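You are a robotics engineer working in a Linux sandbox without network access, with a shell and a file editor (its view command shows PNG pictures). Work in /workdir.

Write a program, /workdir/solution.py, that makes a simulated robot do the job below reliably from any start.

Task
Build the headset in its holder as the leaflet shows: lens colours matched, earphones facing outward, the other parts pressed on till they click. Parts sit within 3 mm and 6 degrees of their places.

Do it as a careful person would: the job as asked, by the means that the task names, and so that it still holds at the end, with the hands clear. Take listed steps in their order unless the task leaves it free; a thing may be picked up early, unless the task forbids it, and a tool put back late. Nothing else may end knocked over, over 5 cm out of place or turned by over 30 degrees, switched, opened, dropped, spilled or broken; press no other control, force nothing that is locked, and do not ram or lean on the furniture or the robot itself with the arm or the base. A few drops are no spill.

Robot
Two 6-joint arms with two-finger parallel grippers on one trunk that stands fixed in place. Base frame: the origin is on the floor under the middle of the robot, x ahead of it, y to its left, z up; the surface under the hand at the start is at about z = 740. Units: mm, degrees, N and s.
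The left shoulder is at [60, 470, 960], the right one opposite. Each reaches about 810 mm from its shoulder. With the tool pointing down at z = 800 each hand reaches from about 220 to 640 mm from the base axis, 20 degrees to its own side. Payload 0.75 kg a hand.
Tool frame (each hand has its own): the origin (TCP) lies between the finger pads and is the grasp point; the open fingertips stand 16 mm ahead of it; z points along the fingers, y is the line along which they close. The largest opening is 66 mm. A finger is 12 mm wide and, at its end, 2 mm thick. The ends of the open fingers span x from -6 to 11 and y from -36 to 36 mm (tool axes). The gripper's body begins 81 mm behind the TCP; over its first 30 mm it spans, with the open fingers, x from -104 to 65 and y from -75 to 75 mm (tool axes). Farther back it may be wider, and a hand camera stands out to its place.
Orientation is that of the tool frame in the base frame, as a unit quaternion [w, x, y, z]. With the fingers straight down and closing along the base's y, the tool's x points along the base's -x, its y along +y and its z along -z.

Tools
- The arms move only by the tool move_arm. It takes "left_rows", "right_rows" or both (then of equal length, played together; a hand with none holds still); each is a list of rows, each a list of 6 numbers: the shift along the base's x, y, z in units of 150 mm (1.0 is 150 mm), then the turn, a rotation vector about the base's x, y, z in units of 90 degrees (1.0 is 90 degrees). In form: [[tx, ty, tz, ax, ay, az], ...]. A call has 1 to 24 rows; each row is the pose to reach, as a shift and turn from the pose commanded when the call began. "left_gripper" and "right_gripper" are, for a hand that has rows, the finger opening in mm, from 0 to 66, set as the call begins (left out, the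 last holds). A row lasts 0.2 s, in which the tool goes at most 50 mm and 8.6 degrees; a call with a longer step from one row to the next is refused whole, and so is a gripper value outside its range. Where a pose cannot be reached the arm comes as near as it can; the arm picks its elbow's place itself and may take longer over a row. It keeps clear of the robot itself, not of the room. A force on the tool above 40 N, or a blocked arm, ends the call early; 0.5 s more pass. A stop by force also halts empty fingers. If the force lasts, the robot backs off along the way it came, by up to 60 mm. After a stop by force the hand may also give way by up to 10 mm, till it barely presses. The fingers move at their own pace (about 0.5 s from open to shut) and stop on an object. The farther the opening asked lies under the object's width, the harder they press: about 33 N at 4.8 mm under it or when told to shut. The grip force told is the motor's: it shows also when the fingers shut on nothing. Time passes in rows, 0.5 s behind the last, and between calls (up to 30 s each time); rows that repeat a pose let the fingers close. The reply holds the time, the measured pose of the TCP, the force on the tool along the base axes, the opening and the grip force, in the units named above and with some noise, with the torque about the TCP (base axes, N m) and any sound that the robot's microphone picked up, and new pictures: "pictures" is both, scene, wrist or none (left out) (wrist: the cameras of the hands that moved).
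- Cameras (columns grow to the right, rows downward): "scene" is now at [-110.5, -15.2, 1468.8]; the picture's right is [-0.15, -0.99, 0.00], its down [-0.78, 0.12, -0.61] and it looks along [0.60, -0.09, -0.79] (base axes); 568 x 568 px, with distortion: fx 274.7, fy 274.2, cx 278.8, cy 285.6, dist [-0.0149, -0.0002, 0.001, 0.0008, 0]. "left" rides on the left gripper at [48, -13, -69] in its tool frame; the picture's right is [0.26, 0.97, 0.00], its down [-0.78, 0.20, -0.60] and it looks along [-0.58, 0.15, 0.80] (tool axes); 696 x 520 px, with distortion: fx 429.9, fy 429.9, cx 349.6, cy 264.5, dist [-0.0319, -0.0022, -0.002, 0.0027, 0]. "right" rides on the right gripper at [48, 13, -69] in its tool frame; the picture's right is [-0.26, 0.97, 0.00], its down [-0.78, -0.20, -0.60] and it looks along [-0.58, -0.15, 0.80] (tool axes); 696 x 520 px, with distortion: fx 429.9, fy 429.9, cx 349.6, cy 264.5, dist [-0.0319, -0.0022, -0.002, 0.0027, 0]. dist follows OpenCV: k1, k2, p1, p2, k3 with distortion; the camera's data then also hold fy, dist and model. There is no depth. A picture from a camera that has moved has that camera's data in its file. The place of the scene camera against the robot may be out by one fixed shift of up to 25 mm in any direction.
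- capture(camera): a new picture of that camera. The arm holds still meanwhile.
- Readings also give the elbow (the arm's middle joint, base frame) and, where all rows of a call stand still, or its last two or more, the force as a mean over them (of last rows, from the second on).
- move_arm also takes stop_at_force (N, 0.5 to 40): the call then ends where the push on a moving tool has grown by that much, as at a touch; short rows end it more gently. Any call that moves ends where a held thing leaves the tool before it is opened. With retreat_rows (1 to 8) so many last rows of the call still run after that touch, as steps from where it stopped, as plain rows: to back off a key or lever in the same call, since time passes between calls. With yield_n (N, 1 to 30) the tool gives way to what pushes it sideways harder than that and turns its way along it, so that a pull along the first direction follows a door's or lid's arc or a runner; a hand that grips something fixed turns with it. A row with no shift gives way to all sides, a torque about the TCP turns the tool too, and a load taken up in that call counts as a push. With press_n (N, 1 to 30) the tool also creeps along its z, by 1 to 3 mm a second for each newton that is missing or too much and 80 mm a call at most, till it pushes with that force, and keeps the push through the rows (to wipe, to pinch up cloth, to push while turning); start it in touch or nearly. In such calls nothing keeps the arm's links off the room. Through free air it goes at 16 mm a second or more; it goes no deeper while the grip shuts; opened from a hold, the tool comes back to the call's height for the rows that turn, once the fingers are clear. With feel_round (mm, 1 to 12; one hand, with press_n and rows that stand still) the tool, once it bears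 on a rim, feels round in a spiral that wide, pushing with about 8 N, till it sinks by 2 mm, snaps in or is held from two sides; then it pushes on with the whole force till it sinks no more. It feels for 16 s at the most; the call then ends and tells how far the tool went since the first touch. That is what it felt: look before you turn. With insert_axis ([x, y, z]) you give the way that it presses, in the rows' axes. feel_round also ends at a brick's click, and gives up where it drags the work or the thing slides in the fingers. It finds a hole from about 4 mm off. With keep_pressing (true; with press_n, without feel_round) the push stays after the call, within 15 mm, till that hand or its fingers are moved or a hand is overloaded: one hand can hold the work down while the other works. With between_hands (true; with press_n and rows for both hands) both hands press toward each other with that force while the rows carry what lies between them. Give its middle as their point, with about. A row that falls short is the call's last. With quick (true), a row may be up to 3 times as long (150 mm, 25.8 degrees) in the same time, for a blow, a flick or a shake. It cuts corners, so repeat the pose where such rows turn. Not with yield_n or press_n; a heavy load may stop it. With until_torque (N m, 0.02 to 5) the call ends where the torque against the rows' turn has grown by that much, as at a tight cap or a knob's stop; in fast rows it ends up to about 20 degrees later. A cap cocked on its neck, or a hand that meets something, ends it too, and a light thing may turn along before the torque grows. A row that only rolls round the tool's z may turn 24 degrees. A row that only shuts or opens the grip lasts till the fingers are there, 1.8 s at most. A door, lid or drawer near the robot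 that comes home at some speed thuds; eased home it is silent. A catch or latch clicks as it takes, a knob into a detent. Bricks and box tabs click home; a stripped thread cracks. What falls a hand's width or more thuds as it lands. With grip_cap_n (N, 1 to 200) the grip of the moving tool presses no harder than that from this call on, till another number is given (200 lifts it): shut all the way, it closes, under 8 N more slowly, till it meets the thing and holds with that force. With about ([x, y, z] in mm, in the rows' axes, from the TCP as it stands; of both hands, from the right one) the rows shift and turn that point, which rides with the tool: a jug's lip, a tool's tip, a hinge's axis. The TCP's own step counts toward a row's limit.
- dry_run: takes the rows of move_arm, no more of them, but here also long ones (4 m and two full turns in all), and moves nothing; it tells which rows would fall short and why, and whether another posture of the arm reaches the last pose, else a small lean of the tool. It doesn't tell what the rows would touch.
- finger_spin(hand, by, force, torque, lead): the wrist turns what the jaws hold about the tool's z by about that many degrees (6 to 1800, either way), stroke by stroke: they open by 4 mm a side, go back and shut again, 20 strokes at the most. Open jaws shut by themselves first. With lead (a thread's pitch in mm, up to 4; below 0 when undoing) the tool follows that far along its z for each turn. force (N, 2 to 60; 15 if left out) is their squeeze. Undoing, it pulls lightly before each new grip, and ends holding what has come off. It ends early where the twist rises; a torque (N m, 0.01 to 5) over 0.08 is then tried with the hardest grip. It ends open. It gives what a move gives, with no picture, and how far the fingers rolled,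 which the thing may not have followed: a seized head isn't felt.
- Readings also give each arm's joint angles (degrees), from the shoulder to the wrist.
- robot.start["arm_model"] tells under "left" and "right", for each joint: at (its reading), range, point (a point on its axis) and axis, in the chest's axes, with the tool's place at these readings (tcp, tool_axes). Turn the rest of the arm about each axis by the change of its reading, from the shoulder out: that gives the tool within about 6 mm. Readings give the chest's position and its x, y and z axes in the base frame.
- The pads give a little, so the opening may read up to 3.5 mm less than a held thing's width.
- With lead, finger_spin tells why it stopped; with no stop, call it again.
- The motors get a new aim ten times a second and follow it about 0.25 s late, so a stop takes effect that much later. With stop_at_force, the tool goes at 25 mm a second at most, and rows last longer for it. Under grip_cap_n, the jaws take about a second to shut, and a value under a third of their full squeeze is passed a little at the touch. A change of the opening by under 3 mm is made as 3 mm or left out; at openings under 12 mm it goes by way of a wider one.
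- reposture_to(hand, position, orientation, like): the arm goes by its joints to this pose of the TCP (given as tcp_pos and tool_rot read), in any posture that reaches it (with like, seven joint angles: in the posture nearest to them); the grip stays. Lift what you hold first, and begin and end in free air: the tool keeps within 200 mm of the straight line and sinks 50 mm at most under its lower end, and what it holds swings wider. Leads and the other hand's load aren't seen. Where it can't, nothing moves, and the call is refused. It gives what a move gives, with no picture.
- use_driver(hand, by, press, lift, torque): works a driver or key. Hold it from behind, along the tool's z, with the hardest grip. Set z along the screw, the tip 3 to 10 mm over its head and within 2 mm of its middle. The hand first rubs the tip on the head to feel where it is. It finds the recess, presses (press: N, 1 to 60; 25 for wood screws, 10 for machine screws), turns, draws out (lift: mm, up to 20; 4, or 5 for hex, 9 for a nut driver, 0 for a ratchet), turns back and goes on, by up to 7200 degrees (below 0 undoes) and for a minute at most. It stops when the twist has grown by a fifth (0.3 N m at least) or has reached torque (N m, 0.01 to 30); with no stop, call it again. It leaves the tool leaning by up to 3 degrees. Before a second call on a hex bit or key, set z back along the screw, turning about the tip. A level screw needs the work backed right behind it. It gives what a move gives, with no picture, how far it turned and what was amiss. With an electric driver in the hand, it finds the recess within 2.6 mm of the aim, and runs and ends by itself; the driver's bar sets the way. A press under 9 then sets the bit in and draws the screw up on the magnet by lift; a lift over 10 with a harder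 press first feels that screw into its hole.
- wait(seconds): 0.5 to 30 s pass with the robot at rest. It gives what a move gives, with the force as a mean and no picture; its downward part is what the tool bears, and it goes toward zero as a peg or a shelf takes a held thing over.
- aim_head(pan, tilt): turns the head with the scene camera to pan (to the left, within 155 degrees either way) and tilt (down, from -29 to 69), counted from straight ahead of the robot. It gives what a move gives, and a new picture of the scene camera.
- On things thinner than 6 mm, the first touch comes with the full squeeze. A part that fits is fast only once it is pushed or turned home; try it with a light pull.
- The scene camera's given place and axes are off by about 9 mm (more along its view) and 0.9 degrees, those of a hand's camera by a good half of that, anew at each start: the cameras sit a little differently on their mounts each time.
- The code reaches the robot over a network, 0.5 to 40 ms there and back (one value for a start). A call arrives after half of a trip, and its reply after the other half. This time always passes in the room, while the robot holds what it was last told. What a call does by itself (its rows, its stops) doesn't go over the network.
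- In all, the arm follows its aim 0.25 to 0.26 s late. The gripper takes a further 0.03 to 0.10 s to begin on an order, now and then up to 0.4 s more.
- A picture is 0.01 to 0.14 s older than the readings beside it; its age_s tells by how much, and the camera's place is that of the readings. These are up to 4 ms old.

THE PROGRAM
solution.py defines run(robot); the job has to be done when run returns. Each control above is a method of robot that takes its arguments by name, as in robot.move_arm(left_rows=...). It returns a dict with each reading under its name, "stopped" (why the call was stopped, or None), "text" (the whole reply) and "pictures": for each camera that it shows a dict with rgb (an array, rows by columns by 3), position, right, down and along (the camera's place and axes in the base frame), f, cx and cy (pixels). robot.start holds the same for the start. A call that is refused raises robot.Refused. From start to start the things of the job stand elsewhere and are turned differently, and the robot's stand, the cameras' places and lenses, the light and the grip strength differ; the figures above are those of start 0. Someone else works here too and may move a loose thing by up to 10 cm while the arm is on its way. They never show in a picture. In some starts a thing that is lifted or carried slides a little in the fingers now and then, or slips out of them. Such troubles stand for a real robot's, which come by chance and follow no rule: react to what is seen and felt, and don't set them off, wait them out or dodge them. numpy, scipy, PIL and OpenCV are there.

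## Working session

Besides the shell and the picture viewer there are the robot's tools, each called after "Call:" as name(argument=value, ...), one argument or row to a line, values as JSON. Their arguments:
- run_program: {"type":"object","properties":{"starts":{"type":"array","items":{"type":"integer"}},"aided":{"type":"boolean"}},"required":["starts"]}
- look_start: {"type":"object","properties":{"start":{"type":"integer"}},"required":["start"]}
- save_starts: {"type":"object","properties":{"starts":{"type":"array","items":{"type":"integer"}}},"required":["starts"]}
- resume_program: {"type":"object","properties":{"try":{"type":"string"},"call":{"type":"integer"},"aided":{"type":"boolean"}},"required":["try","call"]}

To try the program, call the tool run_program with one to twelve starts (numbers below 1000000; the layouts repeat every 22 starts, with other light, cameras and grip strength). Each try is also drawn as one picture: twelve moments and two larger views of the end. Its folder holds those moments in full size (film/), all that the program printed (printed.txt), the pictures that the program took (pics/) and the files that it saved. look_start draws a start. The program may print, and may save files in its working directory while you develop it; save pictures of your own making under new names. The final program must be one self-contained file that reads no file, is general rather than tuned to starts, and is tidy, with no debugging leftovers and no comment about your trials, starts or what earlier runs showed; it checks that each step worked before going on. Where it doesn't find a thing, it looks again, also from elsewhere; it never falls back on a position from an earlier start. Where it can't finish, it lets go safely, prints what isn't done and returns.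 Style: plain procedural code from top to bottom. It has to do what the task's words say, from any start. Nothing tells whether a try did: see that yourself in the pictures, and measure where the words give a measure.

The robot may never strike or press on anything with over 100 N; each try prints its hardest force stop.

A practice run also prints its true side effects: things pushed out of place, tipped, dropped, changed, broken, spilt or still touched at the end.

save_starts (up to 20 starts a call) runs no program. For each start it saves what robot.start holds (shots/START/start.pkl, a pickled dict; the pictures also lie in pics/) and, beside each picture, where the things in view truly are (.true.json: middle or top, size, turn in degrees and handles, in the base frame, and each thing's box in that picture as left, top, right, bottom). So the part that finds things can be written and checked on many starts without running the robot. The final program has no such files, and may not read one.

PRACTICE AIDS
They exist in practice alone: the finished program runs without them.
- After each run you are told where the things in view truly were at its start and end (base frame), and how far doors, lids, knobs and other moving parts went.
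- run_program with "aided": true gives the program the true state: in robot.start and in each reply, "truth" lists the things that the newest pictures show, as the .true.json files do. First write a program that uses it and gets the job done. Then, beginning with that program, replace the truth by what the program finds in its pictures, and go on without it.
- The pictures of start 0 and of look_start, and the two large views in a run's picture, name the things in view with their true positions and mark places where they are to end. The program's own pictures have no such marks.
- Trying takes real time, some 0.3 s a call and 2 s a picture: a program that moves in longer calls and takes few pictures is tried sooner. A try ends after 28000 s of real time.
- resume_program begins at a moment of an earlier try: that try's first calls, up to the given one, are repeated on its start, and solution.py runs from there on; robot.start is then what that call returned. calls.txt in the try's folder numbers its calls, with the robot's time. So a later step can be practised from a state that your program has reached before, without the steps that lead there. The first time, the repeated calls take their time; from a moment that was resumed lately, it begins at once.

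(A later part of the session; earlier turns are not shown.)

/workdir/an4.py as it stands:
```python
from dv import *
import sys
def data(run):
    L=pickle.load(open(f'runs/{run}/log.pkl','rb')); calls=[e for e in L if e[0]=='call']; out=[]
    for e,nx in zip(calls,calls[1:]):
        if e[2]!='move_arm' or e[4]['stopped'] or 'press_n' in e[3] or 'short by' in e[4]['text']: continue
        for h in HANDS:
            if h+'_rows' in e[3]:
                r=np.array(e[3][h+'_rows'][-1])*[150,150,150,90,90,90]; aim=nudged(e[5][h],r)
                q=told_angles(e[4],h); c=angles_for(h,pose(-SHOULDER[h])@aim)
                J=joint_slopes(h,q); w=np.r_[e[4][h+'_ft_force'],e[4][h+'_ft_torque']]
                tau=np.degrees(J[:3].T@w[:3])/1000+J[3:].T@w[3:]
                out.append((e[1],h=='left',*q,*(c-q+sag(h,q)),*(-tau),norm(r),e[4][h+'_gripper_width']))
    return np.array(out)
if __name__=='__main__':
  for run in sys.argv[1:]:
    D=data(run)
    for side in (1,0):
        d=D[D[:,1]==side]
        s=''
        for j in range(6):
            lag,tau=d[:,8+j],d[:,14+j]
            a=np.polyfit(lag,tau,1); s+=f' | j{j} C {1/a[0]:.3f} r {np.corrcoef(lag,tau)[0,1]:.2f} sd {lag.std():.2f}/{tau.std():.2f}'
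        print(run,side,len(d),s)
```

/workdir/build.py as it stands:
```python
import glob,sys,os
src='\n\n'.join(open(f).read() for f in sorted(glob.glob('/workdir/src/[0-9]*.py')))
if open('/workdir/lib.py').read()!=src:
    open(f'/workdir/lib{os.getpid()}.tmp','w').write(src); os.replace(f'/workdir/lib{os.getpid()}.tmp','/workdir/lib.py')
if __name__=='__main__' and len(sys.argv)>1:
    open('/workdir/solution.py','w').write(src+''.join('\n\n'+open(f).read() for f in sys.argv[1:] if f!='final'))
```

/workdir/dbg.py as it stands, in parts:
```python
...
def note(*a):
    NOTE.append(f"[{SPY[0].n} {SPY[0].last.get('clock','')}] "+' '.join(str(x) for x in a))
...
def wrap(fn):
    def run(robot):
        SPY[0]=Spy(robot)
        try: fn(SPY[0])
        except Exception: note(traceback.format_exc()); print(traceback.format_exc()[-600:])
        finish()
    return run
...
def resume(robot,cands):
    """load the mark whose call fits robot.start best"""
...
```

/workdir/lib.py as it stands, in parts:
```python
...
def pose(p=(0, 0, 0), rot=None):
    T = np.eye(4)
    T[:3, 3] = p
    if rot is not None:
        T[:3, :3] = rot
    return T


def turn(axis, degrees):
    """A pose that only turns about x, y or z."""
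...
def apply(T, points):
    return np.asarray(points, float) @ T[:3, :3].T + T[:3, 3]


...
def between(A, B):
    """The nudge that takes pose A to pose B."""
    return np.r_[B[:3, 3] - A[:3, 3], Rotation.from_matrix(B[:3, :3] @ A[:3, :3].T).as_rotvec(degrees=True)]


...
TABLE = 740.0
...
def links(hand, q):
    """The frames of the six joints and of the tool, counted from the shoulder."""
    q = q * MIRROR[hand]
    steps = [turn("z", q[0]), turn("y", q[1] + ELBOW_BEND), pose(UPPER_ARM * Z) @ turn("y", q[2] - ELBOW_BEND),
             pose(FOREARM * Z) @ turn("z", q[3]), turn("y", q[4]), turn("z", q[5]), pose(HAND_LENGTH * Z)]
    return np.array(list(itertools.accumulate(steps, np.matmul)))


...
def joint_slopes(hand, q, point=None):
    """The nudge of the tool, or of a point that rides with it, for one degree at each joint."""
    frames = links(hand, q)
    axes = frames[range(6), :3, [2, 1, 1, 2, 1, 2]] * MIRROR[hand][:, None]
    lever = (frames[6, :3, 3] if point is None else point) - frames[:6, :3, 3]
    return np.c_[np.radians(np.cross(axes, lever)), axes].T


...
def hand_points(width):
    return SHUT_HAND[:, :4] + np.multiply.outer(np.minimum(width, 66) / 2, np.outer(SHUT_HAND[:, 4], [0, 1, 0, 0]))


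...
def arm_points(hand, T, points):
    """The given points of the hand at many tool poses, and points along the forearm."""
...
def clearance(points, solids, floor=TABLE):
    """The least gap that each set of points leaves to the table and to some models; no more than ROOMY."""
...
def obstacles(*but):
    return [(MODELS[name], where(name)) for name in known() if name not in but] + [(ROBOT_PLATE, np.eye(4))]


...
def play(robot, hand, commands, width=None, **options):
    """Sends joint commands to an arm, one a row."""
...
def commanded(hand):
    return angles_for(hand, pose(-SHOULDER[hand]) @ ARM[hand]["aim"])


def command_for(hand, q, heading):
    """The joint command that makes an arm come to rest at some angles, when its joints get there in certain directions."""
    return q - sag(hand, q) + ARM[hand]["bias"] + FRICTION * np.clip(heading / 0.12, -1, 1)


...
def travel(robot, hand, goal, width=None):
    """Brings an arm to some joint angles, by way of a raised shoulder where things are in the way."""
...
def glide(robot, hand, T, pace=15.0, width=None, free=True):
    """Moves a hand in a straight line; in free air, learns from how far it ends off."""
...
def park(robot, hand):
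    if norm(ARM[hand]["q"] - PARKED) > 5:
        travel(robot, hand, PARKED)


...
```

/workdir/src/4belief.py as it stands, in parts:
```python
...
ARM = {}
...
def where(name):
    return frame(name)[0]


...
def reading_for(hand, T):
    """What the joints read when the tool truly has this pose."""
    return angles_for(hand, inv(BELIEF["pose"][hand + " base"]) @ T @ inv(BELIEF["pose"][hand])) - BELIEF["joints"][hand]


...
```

```bash
cd /workdir; cat > an5.py <<'EOF'
from an4 import *
D=data(sys.argv[1]); d=D[(D[:,1]==int(sys.argv[2]))&(D[:,0]>=int(sys.argv[3]))&(D[:,0]<=int(sys.argv[4]))]
print('call  | for j0..j4: dq lag tau')
for a,b in zip(d,d[1:]):
    print(int(b[0]),f'{b[20]:5.1f}',' | '.join(f'{np.clip(b[2+j]-a[2+j],-9,9):5.2f} {b[8+j]:5.2f} {b[14+j]:5.2f}' for j in range(5)))
EOF
python3 an5.py 010_start0 0 120 200
```

```text
call  | for j0..j4: dq lag tau
126  34.9 -0.52 -0.41 -0.61 |  3.45  0.67 -0.65 |  0.72 -0.56 -2.19 |  0.47  0.08 -0.11 | -3.64 -0.21 -1.45
128  12.9 -0.03 -0.38 -0.09 |  1.48  0.75 -0.69 | -0.11 -0.71 -2.35 | -0.14  0.02  0.08 | -1.94 -0.04 -1.51
129   7.5 -0.06 -0.26 -0.14 |  0.81  0.77 -0.16 | -0.08 -0.61 -1.79 |  0.49 -0.22  0.01 | -0.78 -0.05 -1.32
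130   1.9 -0.01 -0.10 -0.24 |  0.08  0.52  0.21 | -0.16 -0.25 -0.95 | -0.71  0.01 -0.09 |  0.34 -0.12 -0.84
131   2.3  0.01 -0.09 -0.36 | -0.02  0.13  0.54 |  0.05  0.20  0.08 |  0.36  0.12 -0.05 | -0.15 -0.29 -0.17
132   0.0 -0.00 -0.09 -0.19 |  0.01  0.12  0.77 | -0.01  0.20  0.66 |  0.22 -0.09 -0.12 | -0.26 -0.03  0.12
133  49.0 -0.01 -0.11 -0.33 | -3.54 -1.08 -1.89 | -1.13 -0.16 -1.14 | -0.26  0.13  0.03 |  5.15 -0.15 -0.06
135 163.0 -9.00  0.35  0.44 | -3.39  0.57 -0.44 | -2.26 -0.55 -2.39 |  0.07 -0.02  0.15 |  6.09 -0.05 -1.72
137  21.1  0.14  0.49  0.03 |  1.53  0.65  1.11 |  0.53  0.33  0.98 |  0.01  0.02 -0.00 | -2.85 -0.07  0.26
139   6.5  0.39  0.47  0.26 |  0.76  0.52  0.93 | -0.36 -0.44 -1.04 | -0.16  0.01  0.11 | -0.01 -0.30 -1.32
140  10.1  0.03  0.50  1.09 | -0.01 -0.74 -0.70 |  0.00 -0.11 -0.06 | -0.05  0.35  0.43 | -0.03 -0.32  0.17
141   1.2  0.00  0.50  0.63 | -0.03 -0.78 -0.98 |  0.02 -0.14  0.12 | -0.00  0.41  0.39 | -0.01 -0.34  0.47
142   0.7  0.11  0.43  0.52 |  0.01 -0.77 -2.03 | -0.03 -0.18 -1.31 |  0.07  0.37  0.33 | -0.01 -0.36 -0.24
143   2.7  0.13  0.02 -0.05 | -0.01 -0.85 -0.62 |  0.02 -0.10  1.03 |  0.33 -0.00  0.04 | -0.31 -0.07  1.01
144  17.5  0.00 -0.32 -0.72 |  0.10  0.57  2.52 |  0.09  0.34  1.44 | -0.19 -0.21 -0.35 | -0.62 -0.01  0.01
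145   4.0 -0.00 -0.32 -0.24 |  0.01  0.92  4.33 | -0.00  0.51  2.29 | -0.01 -0.10 -0.29 | -0.11 -0.42 -0.18
146   5.0 -0.08 -0.23 -0.50 | -0.15  1.54  6.09 |  0.31  0.38  1.89 |  0.15 -0.23 -0.21 | -0.77 -0.29 -0.96
148  31.7  0.05  0.33  0.19 | -0.05 -0.97 -2.02 | -0.51 -0.74 -1.39 | -0.77  0.19  0.08 |  2.06  0.17 -0.18
150   7.9 -0.01  0.52  0.60 | -0.41 -0.95 -0.14 |  1.25  0.08  2.51 |  0.04 -0.33  0.11 | -1.84  0.12  1.94
151   5.3  0.09  0.50  0.25 | -0.08 -0.93 -0.90 | -0.10 -0.57  0.52 | -0.11 -0.26  0.09 |  0.33  0.17  0.73
152  19.3  0.07  0.22  0.33 |  0.10  0.56  1.22 |  0.13  0.17  0.31 | -0.22  0.03  0.11 | -0.77  0.05 -0.23
153   4.0 -0.01  0.06 -0.51 | -0.02  0.95  4.21 |  0.02  0.32  2.19 |  0.33  0.01 -0.30 | -0.30 -0.18 -0.14
154   5.2  0.03  0.06  0.24 | -0.03  1.44  7.15 |  0.16  0.34  4.29 | -0.22 -0.18 -0.12 | -0.66 -0.18  0.27
156  31.5  0.01  0.09  0.60 | -0.20 -1.18 -1.77 | -0.54 -0.30 -0.87 | -0.11 -0.18  0.16 |  1.97 -0.01  0.11
158   7.5  0.13  0.21  0.20 | -0.25 -1.15  0.21 |  0.87  0.60  2.52 | -0.75  0.16  0.10 | -1.73 -0.06  1.79
159   2.4  0.01 -0.15 -0.39 | -0.07 -1.21 -0.35 |  0.09  0.70  1.51 |  0.53  0.12 -0.18 |  0.42 -0.22  1.33
160   2.1 -0.02 -0.21 -0.44 | -0.07 -1.22 -0.37 |  0.12  0.73  1.63 |  0.01 -0.33 -0.26 | -0.20 -0.36  1.36
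161   0.7 -0.01 -0.19  0.13 | -0.02 -1.19 -0.08 |  0.05  0.78  2.25 | -0.01 -0.36 -0.08 | -0.14 -0.25  1.68
162   1.5 -0.08 -0.12 -0.38 | -0.06 -1.08  0.66 |  0.39  0.46  2.66 | -0.37 -0.03 -0.18 | -0.13  0.02  1.70
163  11.9 -0.04  0.13 -0.16 |  0.03  0.33 -0.36 |  0.16  0.06 -2.43 |  0.06  0.36  0.11 | -0.22 -0.48 -1.63
164   3.9 -0.01  0.26  0.59 |  0.05  0.64  1.69 |  0.04  0.14 -0.40 |  0.22  0.13  0.24 | -0.30 -0.71 -1.06
165   7.0  0.04  0.25  0.12 |  0.05  1.06  3.94 |  0.15  0.51  1.17 | -0.15 -0.07  0.05 | -0.21 -1.15 -0.87
167  31.1  0.09  0.29  0.39 | -0.04 -1.60 -3.26 | -0.67 -0.21 -1.74 | -0.03  0.06  0.17 |  1.66 -0.29  0.05
169   7.9  0.03  0.48 -0.14 | -0.66 -1.31  0.10 |  0.88  1.10  2.52 | -0.40 -0.38 -0.06 | -2.04 -0.63  1.80
170   2.2  0.17  0.37 -0.26 | -0.07 -1.15 -0.09 |  0.47  0.85  2.33 | -0.47  0.04 -0.05 | -0.40 -0.34  1.72
171  14.4 -0.02 -0.00  0.74 |  0.03  0.27  1.72 |  0.40  0.66  1.02 |  0.43  0.07  0.24 | -0.61 -0.34  0.06
172   3.3  0.02  0.03 -0.25 | -0.00  0.65  2.25 |  0.01  0.46 -0.23 | -0.09 -0.24 -0.19 | -0.10 -0.78 -1.13
173   7.1  0.01 -0.03  0.15 | -0.09  1.21  6.95 |  0.15  0.84  3.44 | -0.02 -0.18 -0.16 | -0.82 -0.61 -0.22
175  31.7 -0.01  0.33  0.28 | -0.52 -1.03 -1.23 | -0.50 -0.12 -0.07 |  0.05 -0.23  0.07 |  2.55 -0.37  0.39
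177  15.0 -0.02 -0.27 -0.01 | -0.03  0.48  0.30 | -0.04  0.14 -0.07 |  0.58 -0.16 -0.06 | -0.63  0.00 -0.20
178   4.4  0.01 -0.27 -0.50 |  0.11  0.65  1.20 |  0.04  0.20  0.56 | -0.34 -0.32 -0.25 |  0.31  0.07 -0.07
179   1.6  0.02 -0.36  0.10 |  0.29  0.59  0.21 | -0.02  0.06 -0.55 | -0.03 -0.19 -0.08 | -0.01 -0.06 -0.51
180   1.1 -0.16 -0.30 -0.15 |  0.01  0.66  0.10 |  0.01  0.07 -0.10 | -0.00 -0.15 -0.16 | -0.13  0.08 -0.18
181   3.7  0.01  0.10 -0.11 |  0.15  0.59  0.09 |  0.02 -0.02 -1.03 | -0.01 -0.14 -0.05 |  0.24  0.01 -0.78
182   6.7 -0.03  0.11  0.21 |  0.31  0.70  1.94 |  0.05  0.53 -0.38 |  0.14 -0.29  0.18 | -0.39 -0.53 -1.09
183   4.7  0.03  0.13  0.14 |  0.05  1.02  4.62 |  0.11  0.72  1.89 | -0.16 -0.29 -0.02 | -0.40 -0.65 -0.53
184   5.0  0.05  0.00 -0.21 |  0.06  1.44  5.64 |  0.10  0.80  1.37 | -0.14  0.02 -0.01 | -0.50 -0.81 -1.30
186  31.6 -0.03 -0.25 -0.20 | -0.01 -1.01 -3.51 | -0.69 -0.44 -2.11 |  0.13  0.12  0.12 |  1.75  0.31 -0.04
188  34.3 -0.07  0.08 -0.02 |  0.14  1.75  6.89 |  0.57  0.60  3.09 |  0.04 -0.19 -0.05 | -1.57 -0.47 -0.55
189   3.5  0.02 -0.01 -0.70 |  0.34  1.49  6.74 |  0.09  1.01  1.82 | -0.14 -0.01 -0.35 | -0.63 -1.30 -1.45
190   3.1 -0.02  0.03 -0.17 | -0.12  1.93  9.14 |  0.26  0.80  3.39 |  0.03 -0.19 -0.12 | -0.37 -1.49 -1.34
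191   3.0 -0.03  0.05  0.07 |  0.01  2.09 10.48 |  0.06  1.08  3.44 |  0.07 -0.24 -0.13 | -0.18 -2.04 -1.78
193   0.0  0.04  0.00 -0.40 | -0.06  2.15 -0.44 |  0.02  1.07 -1.11 |  0.15 -0.39 -0.08 |  0.31 -2.36 -0.59
194  84.5 -0.02  0.37  0.42 | -4.60 -1.16 -1.70 | -1.90 -0.31 -0.80 |  0.07 -0.02  0.16 |  7.38 -0.01  0.14
```

```bash
cd /workdir; cat > e5.py <<'EOF'
C0=np.array([.35,.14,.135,.9,.5,.9])
def main(robot):
    resume(robot,['010_start0']); rng=np.random.default_rng(0)
    for hand,p,T0 in (('left',[500,200,TABLE],turn('z',-30)@turn('y',180)),('right',[440,-400,TABLE],turn('z',60)@turn('y',155))):
        if hand=='left': p=[440,170,TABLE]
        T=pose(p)@T0@pose([-4.5,0,-15.4])
        note(hand,reading_for(hand,T),clearance(arm_points(hand,T[None],hand_points(0)),obstacles(),0))
        travel(robot,hand,reading_for(hand,pose(40*Z)@T),0); glide(robot,hand,pose(6*Z)@T); glide(robot,hand,pose(-2*Z)@T,2,free=False)
        q0=ARM[hand]['q'].copy(); note('touch',between(T,where(hand)))
        for k in range(26):
            F=np.r_[rng.uniform(-1,1,2)*8*(k>2),-rng.uniform(12,26) if k>1 else -6*k-6]
            q=ARM[hand]['q']; J=joint_slopes(hand,q,apply(links(hand,q)[6],[4.5,0,15.4]))
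            c=command_for(hand,q0,np.zeros(6))+C0*np.degrees(J[:3].T@F)/1000+[0,.6,.3,0,0,0]
            try: r=play(robot,hand,list(np.linspace(commanded(hand),c,4)[1:])+[c,c])
            except Trouble as e: note(e); continue
            note(F,r[hand+'_ft_force'],r[hand+'_ft_torque'],ARM[hand]['q']-q0,between(T,where(hand))[:3])
        glide(robot,hand,pose(50*Z)@T,free=False); park(robot,hand)
run=wrap(main)
EOF
python3 build.py dbg.py e5.py
```

```text
(no output)
```

Call:
resume_program(
  try="010_start0",
  call=45,
)

```text
start 0: the program ran to its end; ended at 178 s after 62 calls; force stops 0; side effects: none; picture: runs/013_start0/film.png
truly, at the start (base frame, mm): earphone middle [572.0, -159.0, 758.0], turned 63.0 degrees; earphone middle [314.0, -343.0, 758.0], turned 162.0 degrees; nose guard middle [361.0, -223.0, 747.0], turned 111.0 degrees; blue lens barrel middle [518.0, 152.0, 753.0], turned 31.0 degrees; orange lens barrel middle [330.0, -45.0, 753.0], turned 179.0 degrees; blue lens ring middle [381.0, 231.0, 745.0], turned -108.0 degrees; orange lens ring middle [238.0, -53.0, 745.0], turned -36.0 degrees; face cushion middle [372.0, 78.0, 759.0], turned -161.0 degrees; strap arm middle [367.0, -293.0, 808.0], turned 0.0 degrees; strap arm middle [427.0, -293.0, 808.0], turned 0.0 degrees; head band middle [545.0, -463.0, 761.0], turned -12.0 degrees; strap dial middle [523.0, -277.0, 747.0], turned -167.0 degrees; headset body middle [447.0, -115.0, 777.0], turned -90.0 degrees; leaflet middle [757.0, -48.0, 873.0], turned -97.0 degrees
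truly, at the end (base frame, mm): earphone middle [572.0, -159.0, 758.0], turned 63.0 degrees; earphone middle [314.0, -343.0, 758.0], turned 162.0 degrees; nose guard middle [361.0, -223.0, 747.0], turned 111.0 degrees; blue lens barrel middle [518.0, 152.0, 753.0], turned 31.0 degrees; orange lens barrel middle [330.0, -45.0, 753.0], turned 179.0 degrees; blue lens ring middle [381.0, 231.0, 745.0], turned -108.0 degrees; orange lens ring middle [238.0, -53.0, 745.0], turned -36.0 degrees; face cushion middle [372.0, 78.0, 759.0], turned -161.0 degrees; strap arm middle [367.0, -293.0, 808.0], turned 0.0 degrees; strap arm middle [427.0, -293.0, 808.0], turned 0.0 degrees; head band middle [545.0, -463.0, 761.0], turned -12.0 degrees; strap dial middle [523.0, -277.0, 747.0], turned -167.0 degrees; short divider middle [507.0, -680.0, 766.0], turned -90.0 degrees; short divider middle [547.0, -680.0, 766.0], turned -90.0 degrees; long divider middle [587.0, -680.0, 766.0], turned -90.0 degrees
```

```bash
cd /workdir; cat runs/013_start0/notes.txt | cut -c1-250
```

```text
[0 75.6] resumed 010_start0 45 surveyed 0.33
[0 75.6] left [38.46 43.18 84.3   0.38 49.8   8.24] [10.56]
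[3 81.6] touch [-1.29  0.98  0.88  0.27  0.29  0.25]
[4 83.2] [ 0. -0. -6.] [-1.4, 1.8, 6.2] [-0.06, -0.07, -0.01] [-0.01  0.03 -0.05  0.02  0.08  0.11] [-1.34  1.02  0.82]
[5 84.7] [ -0.  -0. -12.] [-4.2, 3.7, 12.4] [-0.09, -0.02, 0.03] [ 0.02  0.17 -0.31 -0.04  0.36  0.07] [-1.15  0.86  0.72]
[6 86.2] [  0.     0.   -20.49] [0.8, -0.1, 19.3] [0.15, 0.12, -0.03] [ 0.    0.21 -0.34  0.01  0.36  0.05] [-1.12  0.78  0.54]
[7 87.8] [  3.67   0.7  -25.09] [-3.1, -0.1, 20.4] [0.13, 0.11, 0.11] [-0.02  0.2  -0.32  0.03  0.37 -0.02] [-1.1   0.96  0.54]
[8 89.3] [  5.05  -7.96 -24.  ] [-5.2, 6.3, 17.9] [0.08, -0.05, -0.07] [-0.    0.16 -0.25  0.02  0.25 -0.01] [-1.09  0.78  0.61]
[9 90.8] [ -7.46   3.67 -14.46] [3.3, -2.5, 12.5] [-0.05, -0.16, -0.01] [-0.07  0.14 -0.24  0.26  0.26 -0.15] [-1.25  0.78  0.65]
[10 92.4] [  5.81   0.66 -16.2 ] [-1.5, -1.9, 16.8] [0.08, 0.29, 0.0] [ 0.03  0.1  -0.15 -0.13  0.14  0.16] [-1.09  1.    0.63]
[11 93.9] [ -1.24  -7.55 -13.74] [-2.3, 7.2, 13.7] [0.11, -0.06, -0.11] [ 0.05  0.12 -0.2  -0.09  0.17  0.22] [-1.14  0.62  0.72]
[12 95.5] [  2.73   2.36 -20.62] [-0.8, -1.6, 18.9] [0.06, 0.2, 0.13] [ 0.02  0.07 -0.04 -0.1  -0.    0.21] [-1.19  1.02  0.48]
[13 97.0] [ -1.86   7.96 -25.73] [-0.1, -4.4, 17.6] [-0.23, -0.04, 0.04] [ 0.13  0.07 -0.06 -0.38  0.03  0.38] [-1.26  0.94  0.52]
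[14 98.5] [  2.97   2.41 -21.64] [-1.1, -2.7, 15.9] [0.06, 0.09, 0.02] [ 0.13  0.12 -0.16 -0.41  0.16  0.39] [-1.19  0.97  0.54]
[15 100.0] [ -1.78  -5.84 -22.1 ] [0.0, 3.1, 17.6] [0.14, -0.04, -0.08] [ 0.01  0.12 -0.18  0.06  0.15  0.26] [-1.25  0.62  0.63]
[16 101.6] [  0.41  -3.04 -18.8 ] [-3.8, 4.0, 17.0] [0.04, -0.05, 0.07] [-0.03  0.24 -0.45  0.11  0.54  0.28] [-1.14  0.79  0.68]
[17 103.1] [  6.23   6.94 -17.01] [-2.1, -5.5, 17.2] [0.02, 0.2, 0.15] [-0.01  0.21 -0.35 -0.09  0.44  0.07] [-1.01  1.19  0.57]
[18 104.7] [  1.14  -2.85 -20.32] [-0.4, 1.1, 19.6] [0.2, 0.15, -0.05] [ 0.08  0.19 -0.3  -0.23  0.27  0.21] [-1.03  0.68  0.52]
[19 106.2] [ -2.59  -1.73 -24.46] [1.2, 0.6, 20.2] [0.23, 0.07, -0.06] [ 0.01  0.18 -0.28  0.02  0.27  0.17] [-1.15  0.72  0.52]
[20 107.7] [ -4.37   1.97 -13.18] [0.7, 0.0, 12.3] [-0.01, -0.14, 0.01] [-0.05  0.13 -0.23  0.19  0.27  0.04] [-1.24  0.78  0.74]
[21 109.3] [  5.32   4.59 -15.35] [-2.3, -2.0, 14.3] [-0.03, 0.19, 0.07] [ 0.05  0.13 -0.2  -0.22  0.24  0.09] [-1.14  1.11  0.65]
[22 110.8] [  6.02  -7.06 -16.71] [-4.4, 6.2, 16.7] [0.07, 0.1, -0.1] [ 0.08  0.13 -0.2  -0.25  0.18  0.17] [-1.08  0.8   0.63]
[23 112.3] [ -5.6   -0.79 -23.15] [3.2, 0.6, 19.9] [0.13, 0.02, -0.09] [ 0.04  0.15 -0.22 -0.03  0.19  0.08] [-1.21  0.63  0.53]
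[24 113.9] [ -4.31  -7.17 -17.66] [-0.2, 6.1, 14.0] [0.03, -0.16, -0.1] [-0.04  0.15 -0.27  0.22  0.27  0.09] [-1.22  0.6   0.7 ]
[25 115.4] [ -4.82  -6.55 -20.12] [4.3, 2.0, 17.1] [0.2, 0.05, -0.1] [-0.05  0.19 -0.32  0.27  0.29  0.07] [-1.11  0.47  0.61]
[26 116.9] [ -3.22   2.75 -14.79] [3.9, -4.3, 13.9] [0.01, 0.08, -0.01] [-0.06  0.14 -0.24  0.19  0.26  0.03] [-1.15  0.88  0.65]
[27 118.5] [  7.07  -2.16 -13.48] [-5.6, 2.9, 13.2] [-0.01, 0.09, 0.12] [-0.05  0.09 -0.15  0.12  0.15  0.06] [-1.11  0.98  0.72]
[28 120.0] [  2.07   6.83 -18.17] [-0.8, -5.7, 16.3] [-0.04, 0.2, 0.08] [ 0.01  0.11 -0.14 -0.12  0.13 -0.01] [-1.09  1.1   0.54]
[29 121.5] [  7.27  -0.   -17.95] [-6.8, 2.6, 15.8] [-0.04, 0.06, 0.02] [ 0.05  0.13 -0.22 -0.22  0.24 -0.01] [-1.06  1.02  0.66]
[31 126.2] right [  -1.89   27.4   123.65   57.44   26.15 -111.94] [4.48]
[34 132.7] touch [-0.4  -1.69  2.95  0.48 -0.1   0.11]
[35 134.2] [ 0.  0. -6.] [-1.9, -0.8, 10.1] [-0.06, -0.07, 0.0] [-0.11 -0.06  0.18  0.6  -0.02 -0.33] [-0.64 -1.89  3.16]
[36 135.8] [  0.  -0. -12.] [-0.3, -1.3, 13.9] [0.08, 0.1, -0.02] [-0.12 -0.05  0.21  0.8  -0.05 -0.53] [-0.61 -1.87  3.08]
[37 137.3] [  0.    -0.   -19.41] [-1.1, 1.1, 16.0] [-0.02, -0.08, -0.02] [-0.   -0.09  0.17  0.26 -0.16 -0.02] [-0.7  -1.85  3.07]
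[38 138.8] [  4.57  -1.37 -22.28] [-4.9, 1.8, 16.4] [-0.06, -0.05, -0.08] [ 0.01 -0.03  0.02 -0.1  -0.03  0.37] [-0.51 -1.8   2.98]
[39 140.3] [  3.38   6.91 -13.61] [-0.3, -2.7, 9.7] [-0.09, -0.1, 0.0] [ 0.02 -0.09  0.07 -0.09 -0.03  0.48] [-0.69 -1.71  3.2 ]
[40 141.9] [  3.66   6.84 -25.55] [-1.9, -3.2, 19.1] [-0.09, -0.01, 0.04] [-0.05 -0.05  0.14  0.44 -0.05 -0.07] [-0.59 -1.75  3.07]
[41 143.4] [ -7.76   5.82 -25.74] [5.4, -2.0, 17.1] [-0.1, -0.24, 0.0] [-0.05 -0.04  0.11  0.22 -0.03 -0.02] [-0.7  -1.91  2.99]
[42 145.0] [  7.32  -5.62 -25.62] [-3.6, 3.4, 19.1] [0.06, 0.14, -0.02] [-0.04 -0.04  0.13  0.41 -0.12 -0.44] [-0.47 -1.88  2.99]
[43 146.5] [  6.24   5.16 -18.72] [-2.0, -0.3, 11.7] [-0.13, -0.12, 0.0] [ 0.01 -0.11  0.18  0.35 -0.17  0.04] [-0.65 -1.74  3.19]
[44 148.0] [ -4.28   4.83 -24.93] [4.4, -1.3, 13.5] [-0.06, -0.2, 0.04] [-0.06 -0.03  0.07  0.06  0.07 -0.24] [-0.81 -1.8   3.04]
[45 149.6] [ -3.74   0.62 -18.2 ] [1.5, -1.9, 18.4] [0.01, 0.11, 0.05] [-0.15  0.02  0.06  0.4   0.16 -0.41] [-0.63 -1.91  2.99]
[46 151.1] [  6.9   -7.35 -22.25] [-6.2, 3.3, 18.4] [0.09, 0.01, -0.07] [-0.08 -0.01  0.04  0.18  0.05 -0.25] [-0.51 -1.88  3.  ]
[47 152.7] [  1.83  -7.55 -22.07] [-2.8, 3.5, 19.1] [0.09, 0.01, 0.05] [-0.09 -0.01  0.12  0.48 -0.04 -0.43] [-0.53 -1.94  2.89]
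[48 154.2] [ -7.74   4.13 -19.18] [4.4, -2.2, 16.6] [-0.08, -0.1, -0.03] [-0.03 -0.06  0.12  0.19 -0.06 -0.12] [-0.71 -1.83  3.04]
[49 155.7] [  6.87  -6.94 -23.78] [-4.9, 3.4, 21.6] [0.03, 0.14, -0.01] [-0.02 -0.03  0.12  0.29 -0.13 -0.22] [-0.53 -1.9   2.86]
[50 157.3] [ -6.93  -2.49 -18.02] [3.5, 1.5, 15.5] [0.09, -0.09, 0.02] [ 0.03 -0.1   0.13  0.   -0.18  0.08] [-0.7  -1.92  3.1 ]
[51 158.8] [  7.46   1.   -15.62] [-4.7, -1.7, 16.2] [0.09, 0.2, 0.15] [-0.03 -0.04  0.12  0.38 -0.09 -0.14] [-0.5  -1.8   2.99]
[52 160.3] [ -4.13   6.21 -15.16] [1.5, -5.0, 17.1] [-0.05, 0.09, 0.01] [-0.08 -0.04  0.13  0.48  0.01 -0.27] [-0.59 -1.73  3.1 ]
[53 161.9] [ -6.01  -3.39 -20.21] [2.6, 2.4, 16.5] [0.04, -0.11, -0.07] [-0.06 -0.04  0.12  0.3  -0.02 -0.23] [-0.71 -1.88  2.98]
[54 163.4] [  0.87   4.96 -19.85] [-3.0, -3.7, 17.1] [-0.11, 0.0, -0.05] [-0.06 -0.03  0.05  0.11  0.05 -0.03] [-0.59 -1.81  3.09]
[55 164.9] [ -3.39  -1.39 -23.45] [1.4, 1.0, 18.5] [0.0, -0.06, -0.03] [-0.07 -0.02  0.06  0.16  0.04 -0.07] [-0.58 -1.88  3.  ]
[56 166.5] [  2.02   7.35 -17.17] [-1.2, -6.0, 17.7] [-0.04, 0.17, 0.12] [-0.09 -0.01  0.07  0.29  0.07  0.  ] [-0.62 -1.78  3.04]
[57 168.0] [  0.84   1.5  -23.88] [-0.7, 0.1, 17.1] [-0.06, -0.07, -0.15] [-0.07 -0.02  0.06  0.16  0.04 -0.07] [-0.58 -1.88  3.  ]
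[58 169.5] [ -5.67  -1.5  -24.74] [4.1, 0.1, 20.8] [-0.01, -0.03, -0.03] [-0.08 -0.02  0.08  0.29  0.01 -0.42] [-0.57 -1.89  2.98]
[59 171.1] [ -7.31   5.16 -17.82] [4.6, -1.7, 14.0] [-0.01, -0.15, 0.02] [ 0.04 -0.05  0.03 -0.23 -0.02  0.55] [-0.72 -1.72  3.04]
[60 172.6] [  5.28  -7.84 -17.11] [-3.8, 2.5, 19.2] [0.08, 0.21, -0.03] [-0.07 -0.02  0.18  0.68 -0.15 -0.54] [-0.44 -1.93  2.89]
```

```bash
cd /workdir; cat > an6.py <<'EOF'
from an4 import *
D=data('013_start0')
for side,lo,hi in ((1,5,29),(0,36,60)):
    d=D[(D[:,1]==side)&(D[:,0]>=lo)&(D[:,0]<=hi)]
    for j in range(6):
        lag,tau=d[:,8+j],d[:,14+j]; a=np.polyfit(lag,tau,1); b=np.polyfit(tau,lag,1)
        print(side,j,f'C {1/a[0]:.3f}..{b[0]:.3f} r {np.corrcoef(lag,tau)[0,1]:.2f} mean lag {lag.mean():.2f} tau {tau.mean():.2f} sd {lag.std():.2f} {tau.std():.2f}')
EOF
python3 an6.py
```

```text
1 0 C 0.660..0.624 r 0.97 mean lag -0.05 tau -0.09 sd 0.82 1.28
1 1 C 0.249..0.167 r 0.82 mean lag 1.75 tau 7.81 sd 0.30 1.48
1 2 C 0.214..0.130 r 0.78 mean lag 0.94 tau 3.50 sd 0.27 1.62
1 3 C 1.236..1.169 r 0.97 mean lag 0.03 tau -0.03 sd 0.63 0.52
1 4 C 0.705..0.552 r 0.89 mean lag -0.26 tau -0.19 sd 0.48 0.76
1 5 C 23.151..0.107 r 0.07 mean lag -0.05 tau -0.00 sd 0.13 0.08
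0 0 C 0.686..0.615 r 0.95 mean lag 0.23 tau 0.12 sd 0.70 1.08
0 1 C 0.328..0.176 r 0.73 mean lag 1.64 tau 6.35 sd 0.26 1.07
0 2 C 0.245..0.216 r 0.94 mean lag 0.81 tau 3.09 sd 0.35 1.54
0 3 C 1.918..1.363 r 0.84 mean lag -0.79 tau -0.59 sd 0.42 0.26
0 4 C 0.803..0.767 r 0.98 mean lag -0.31 tau -0.52 sd 0.60 0.77
0 5 C -9.682..-1.816 r -0.43 mean lag 0.13 tau 0.00 sd 0.27 0.07
```

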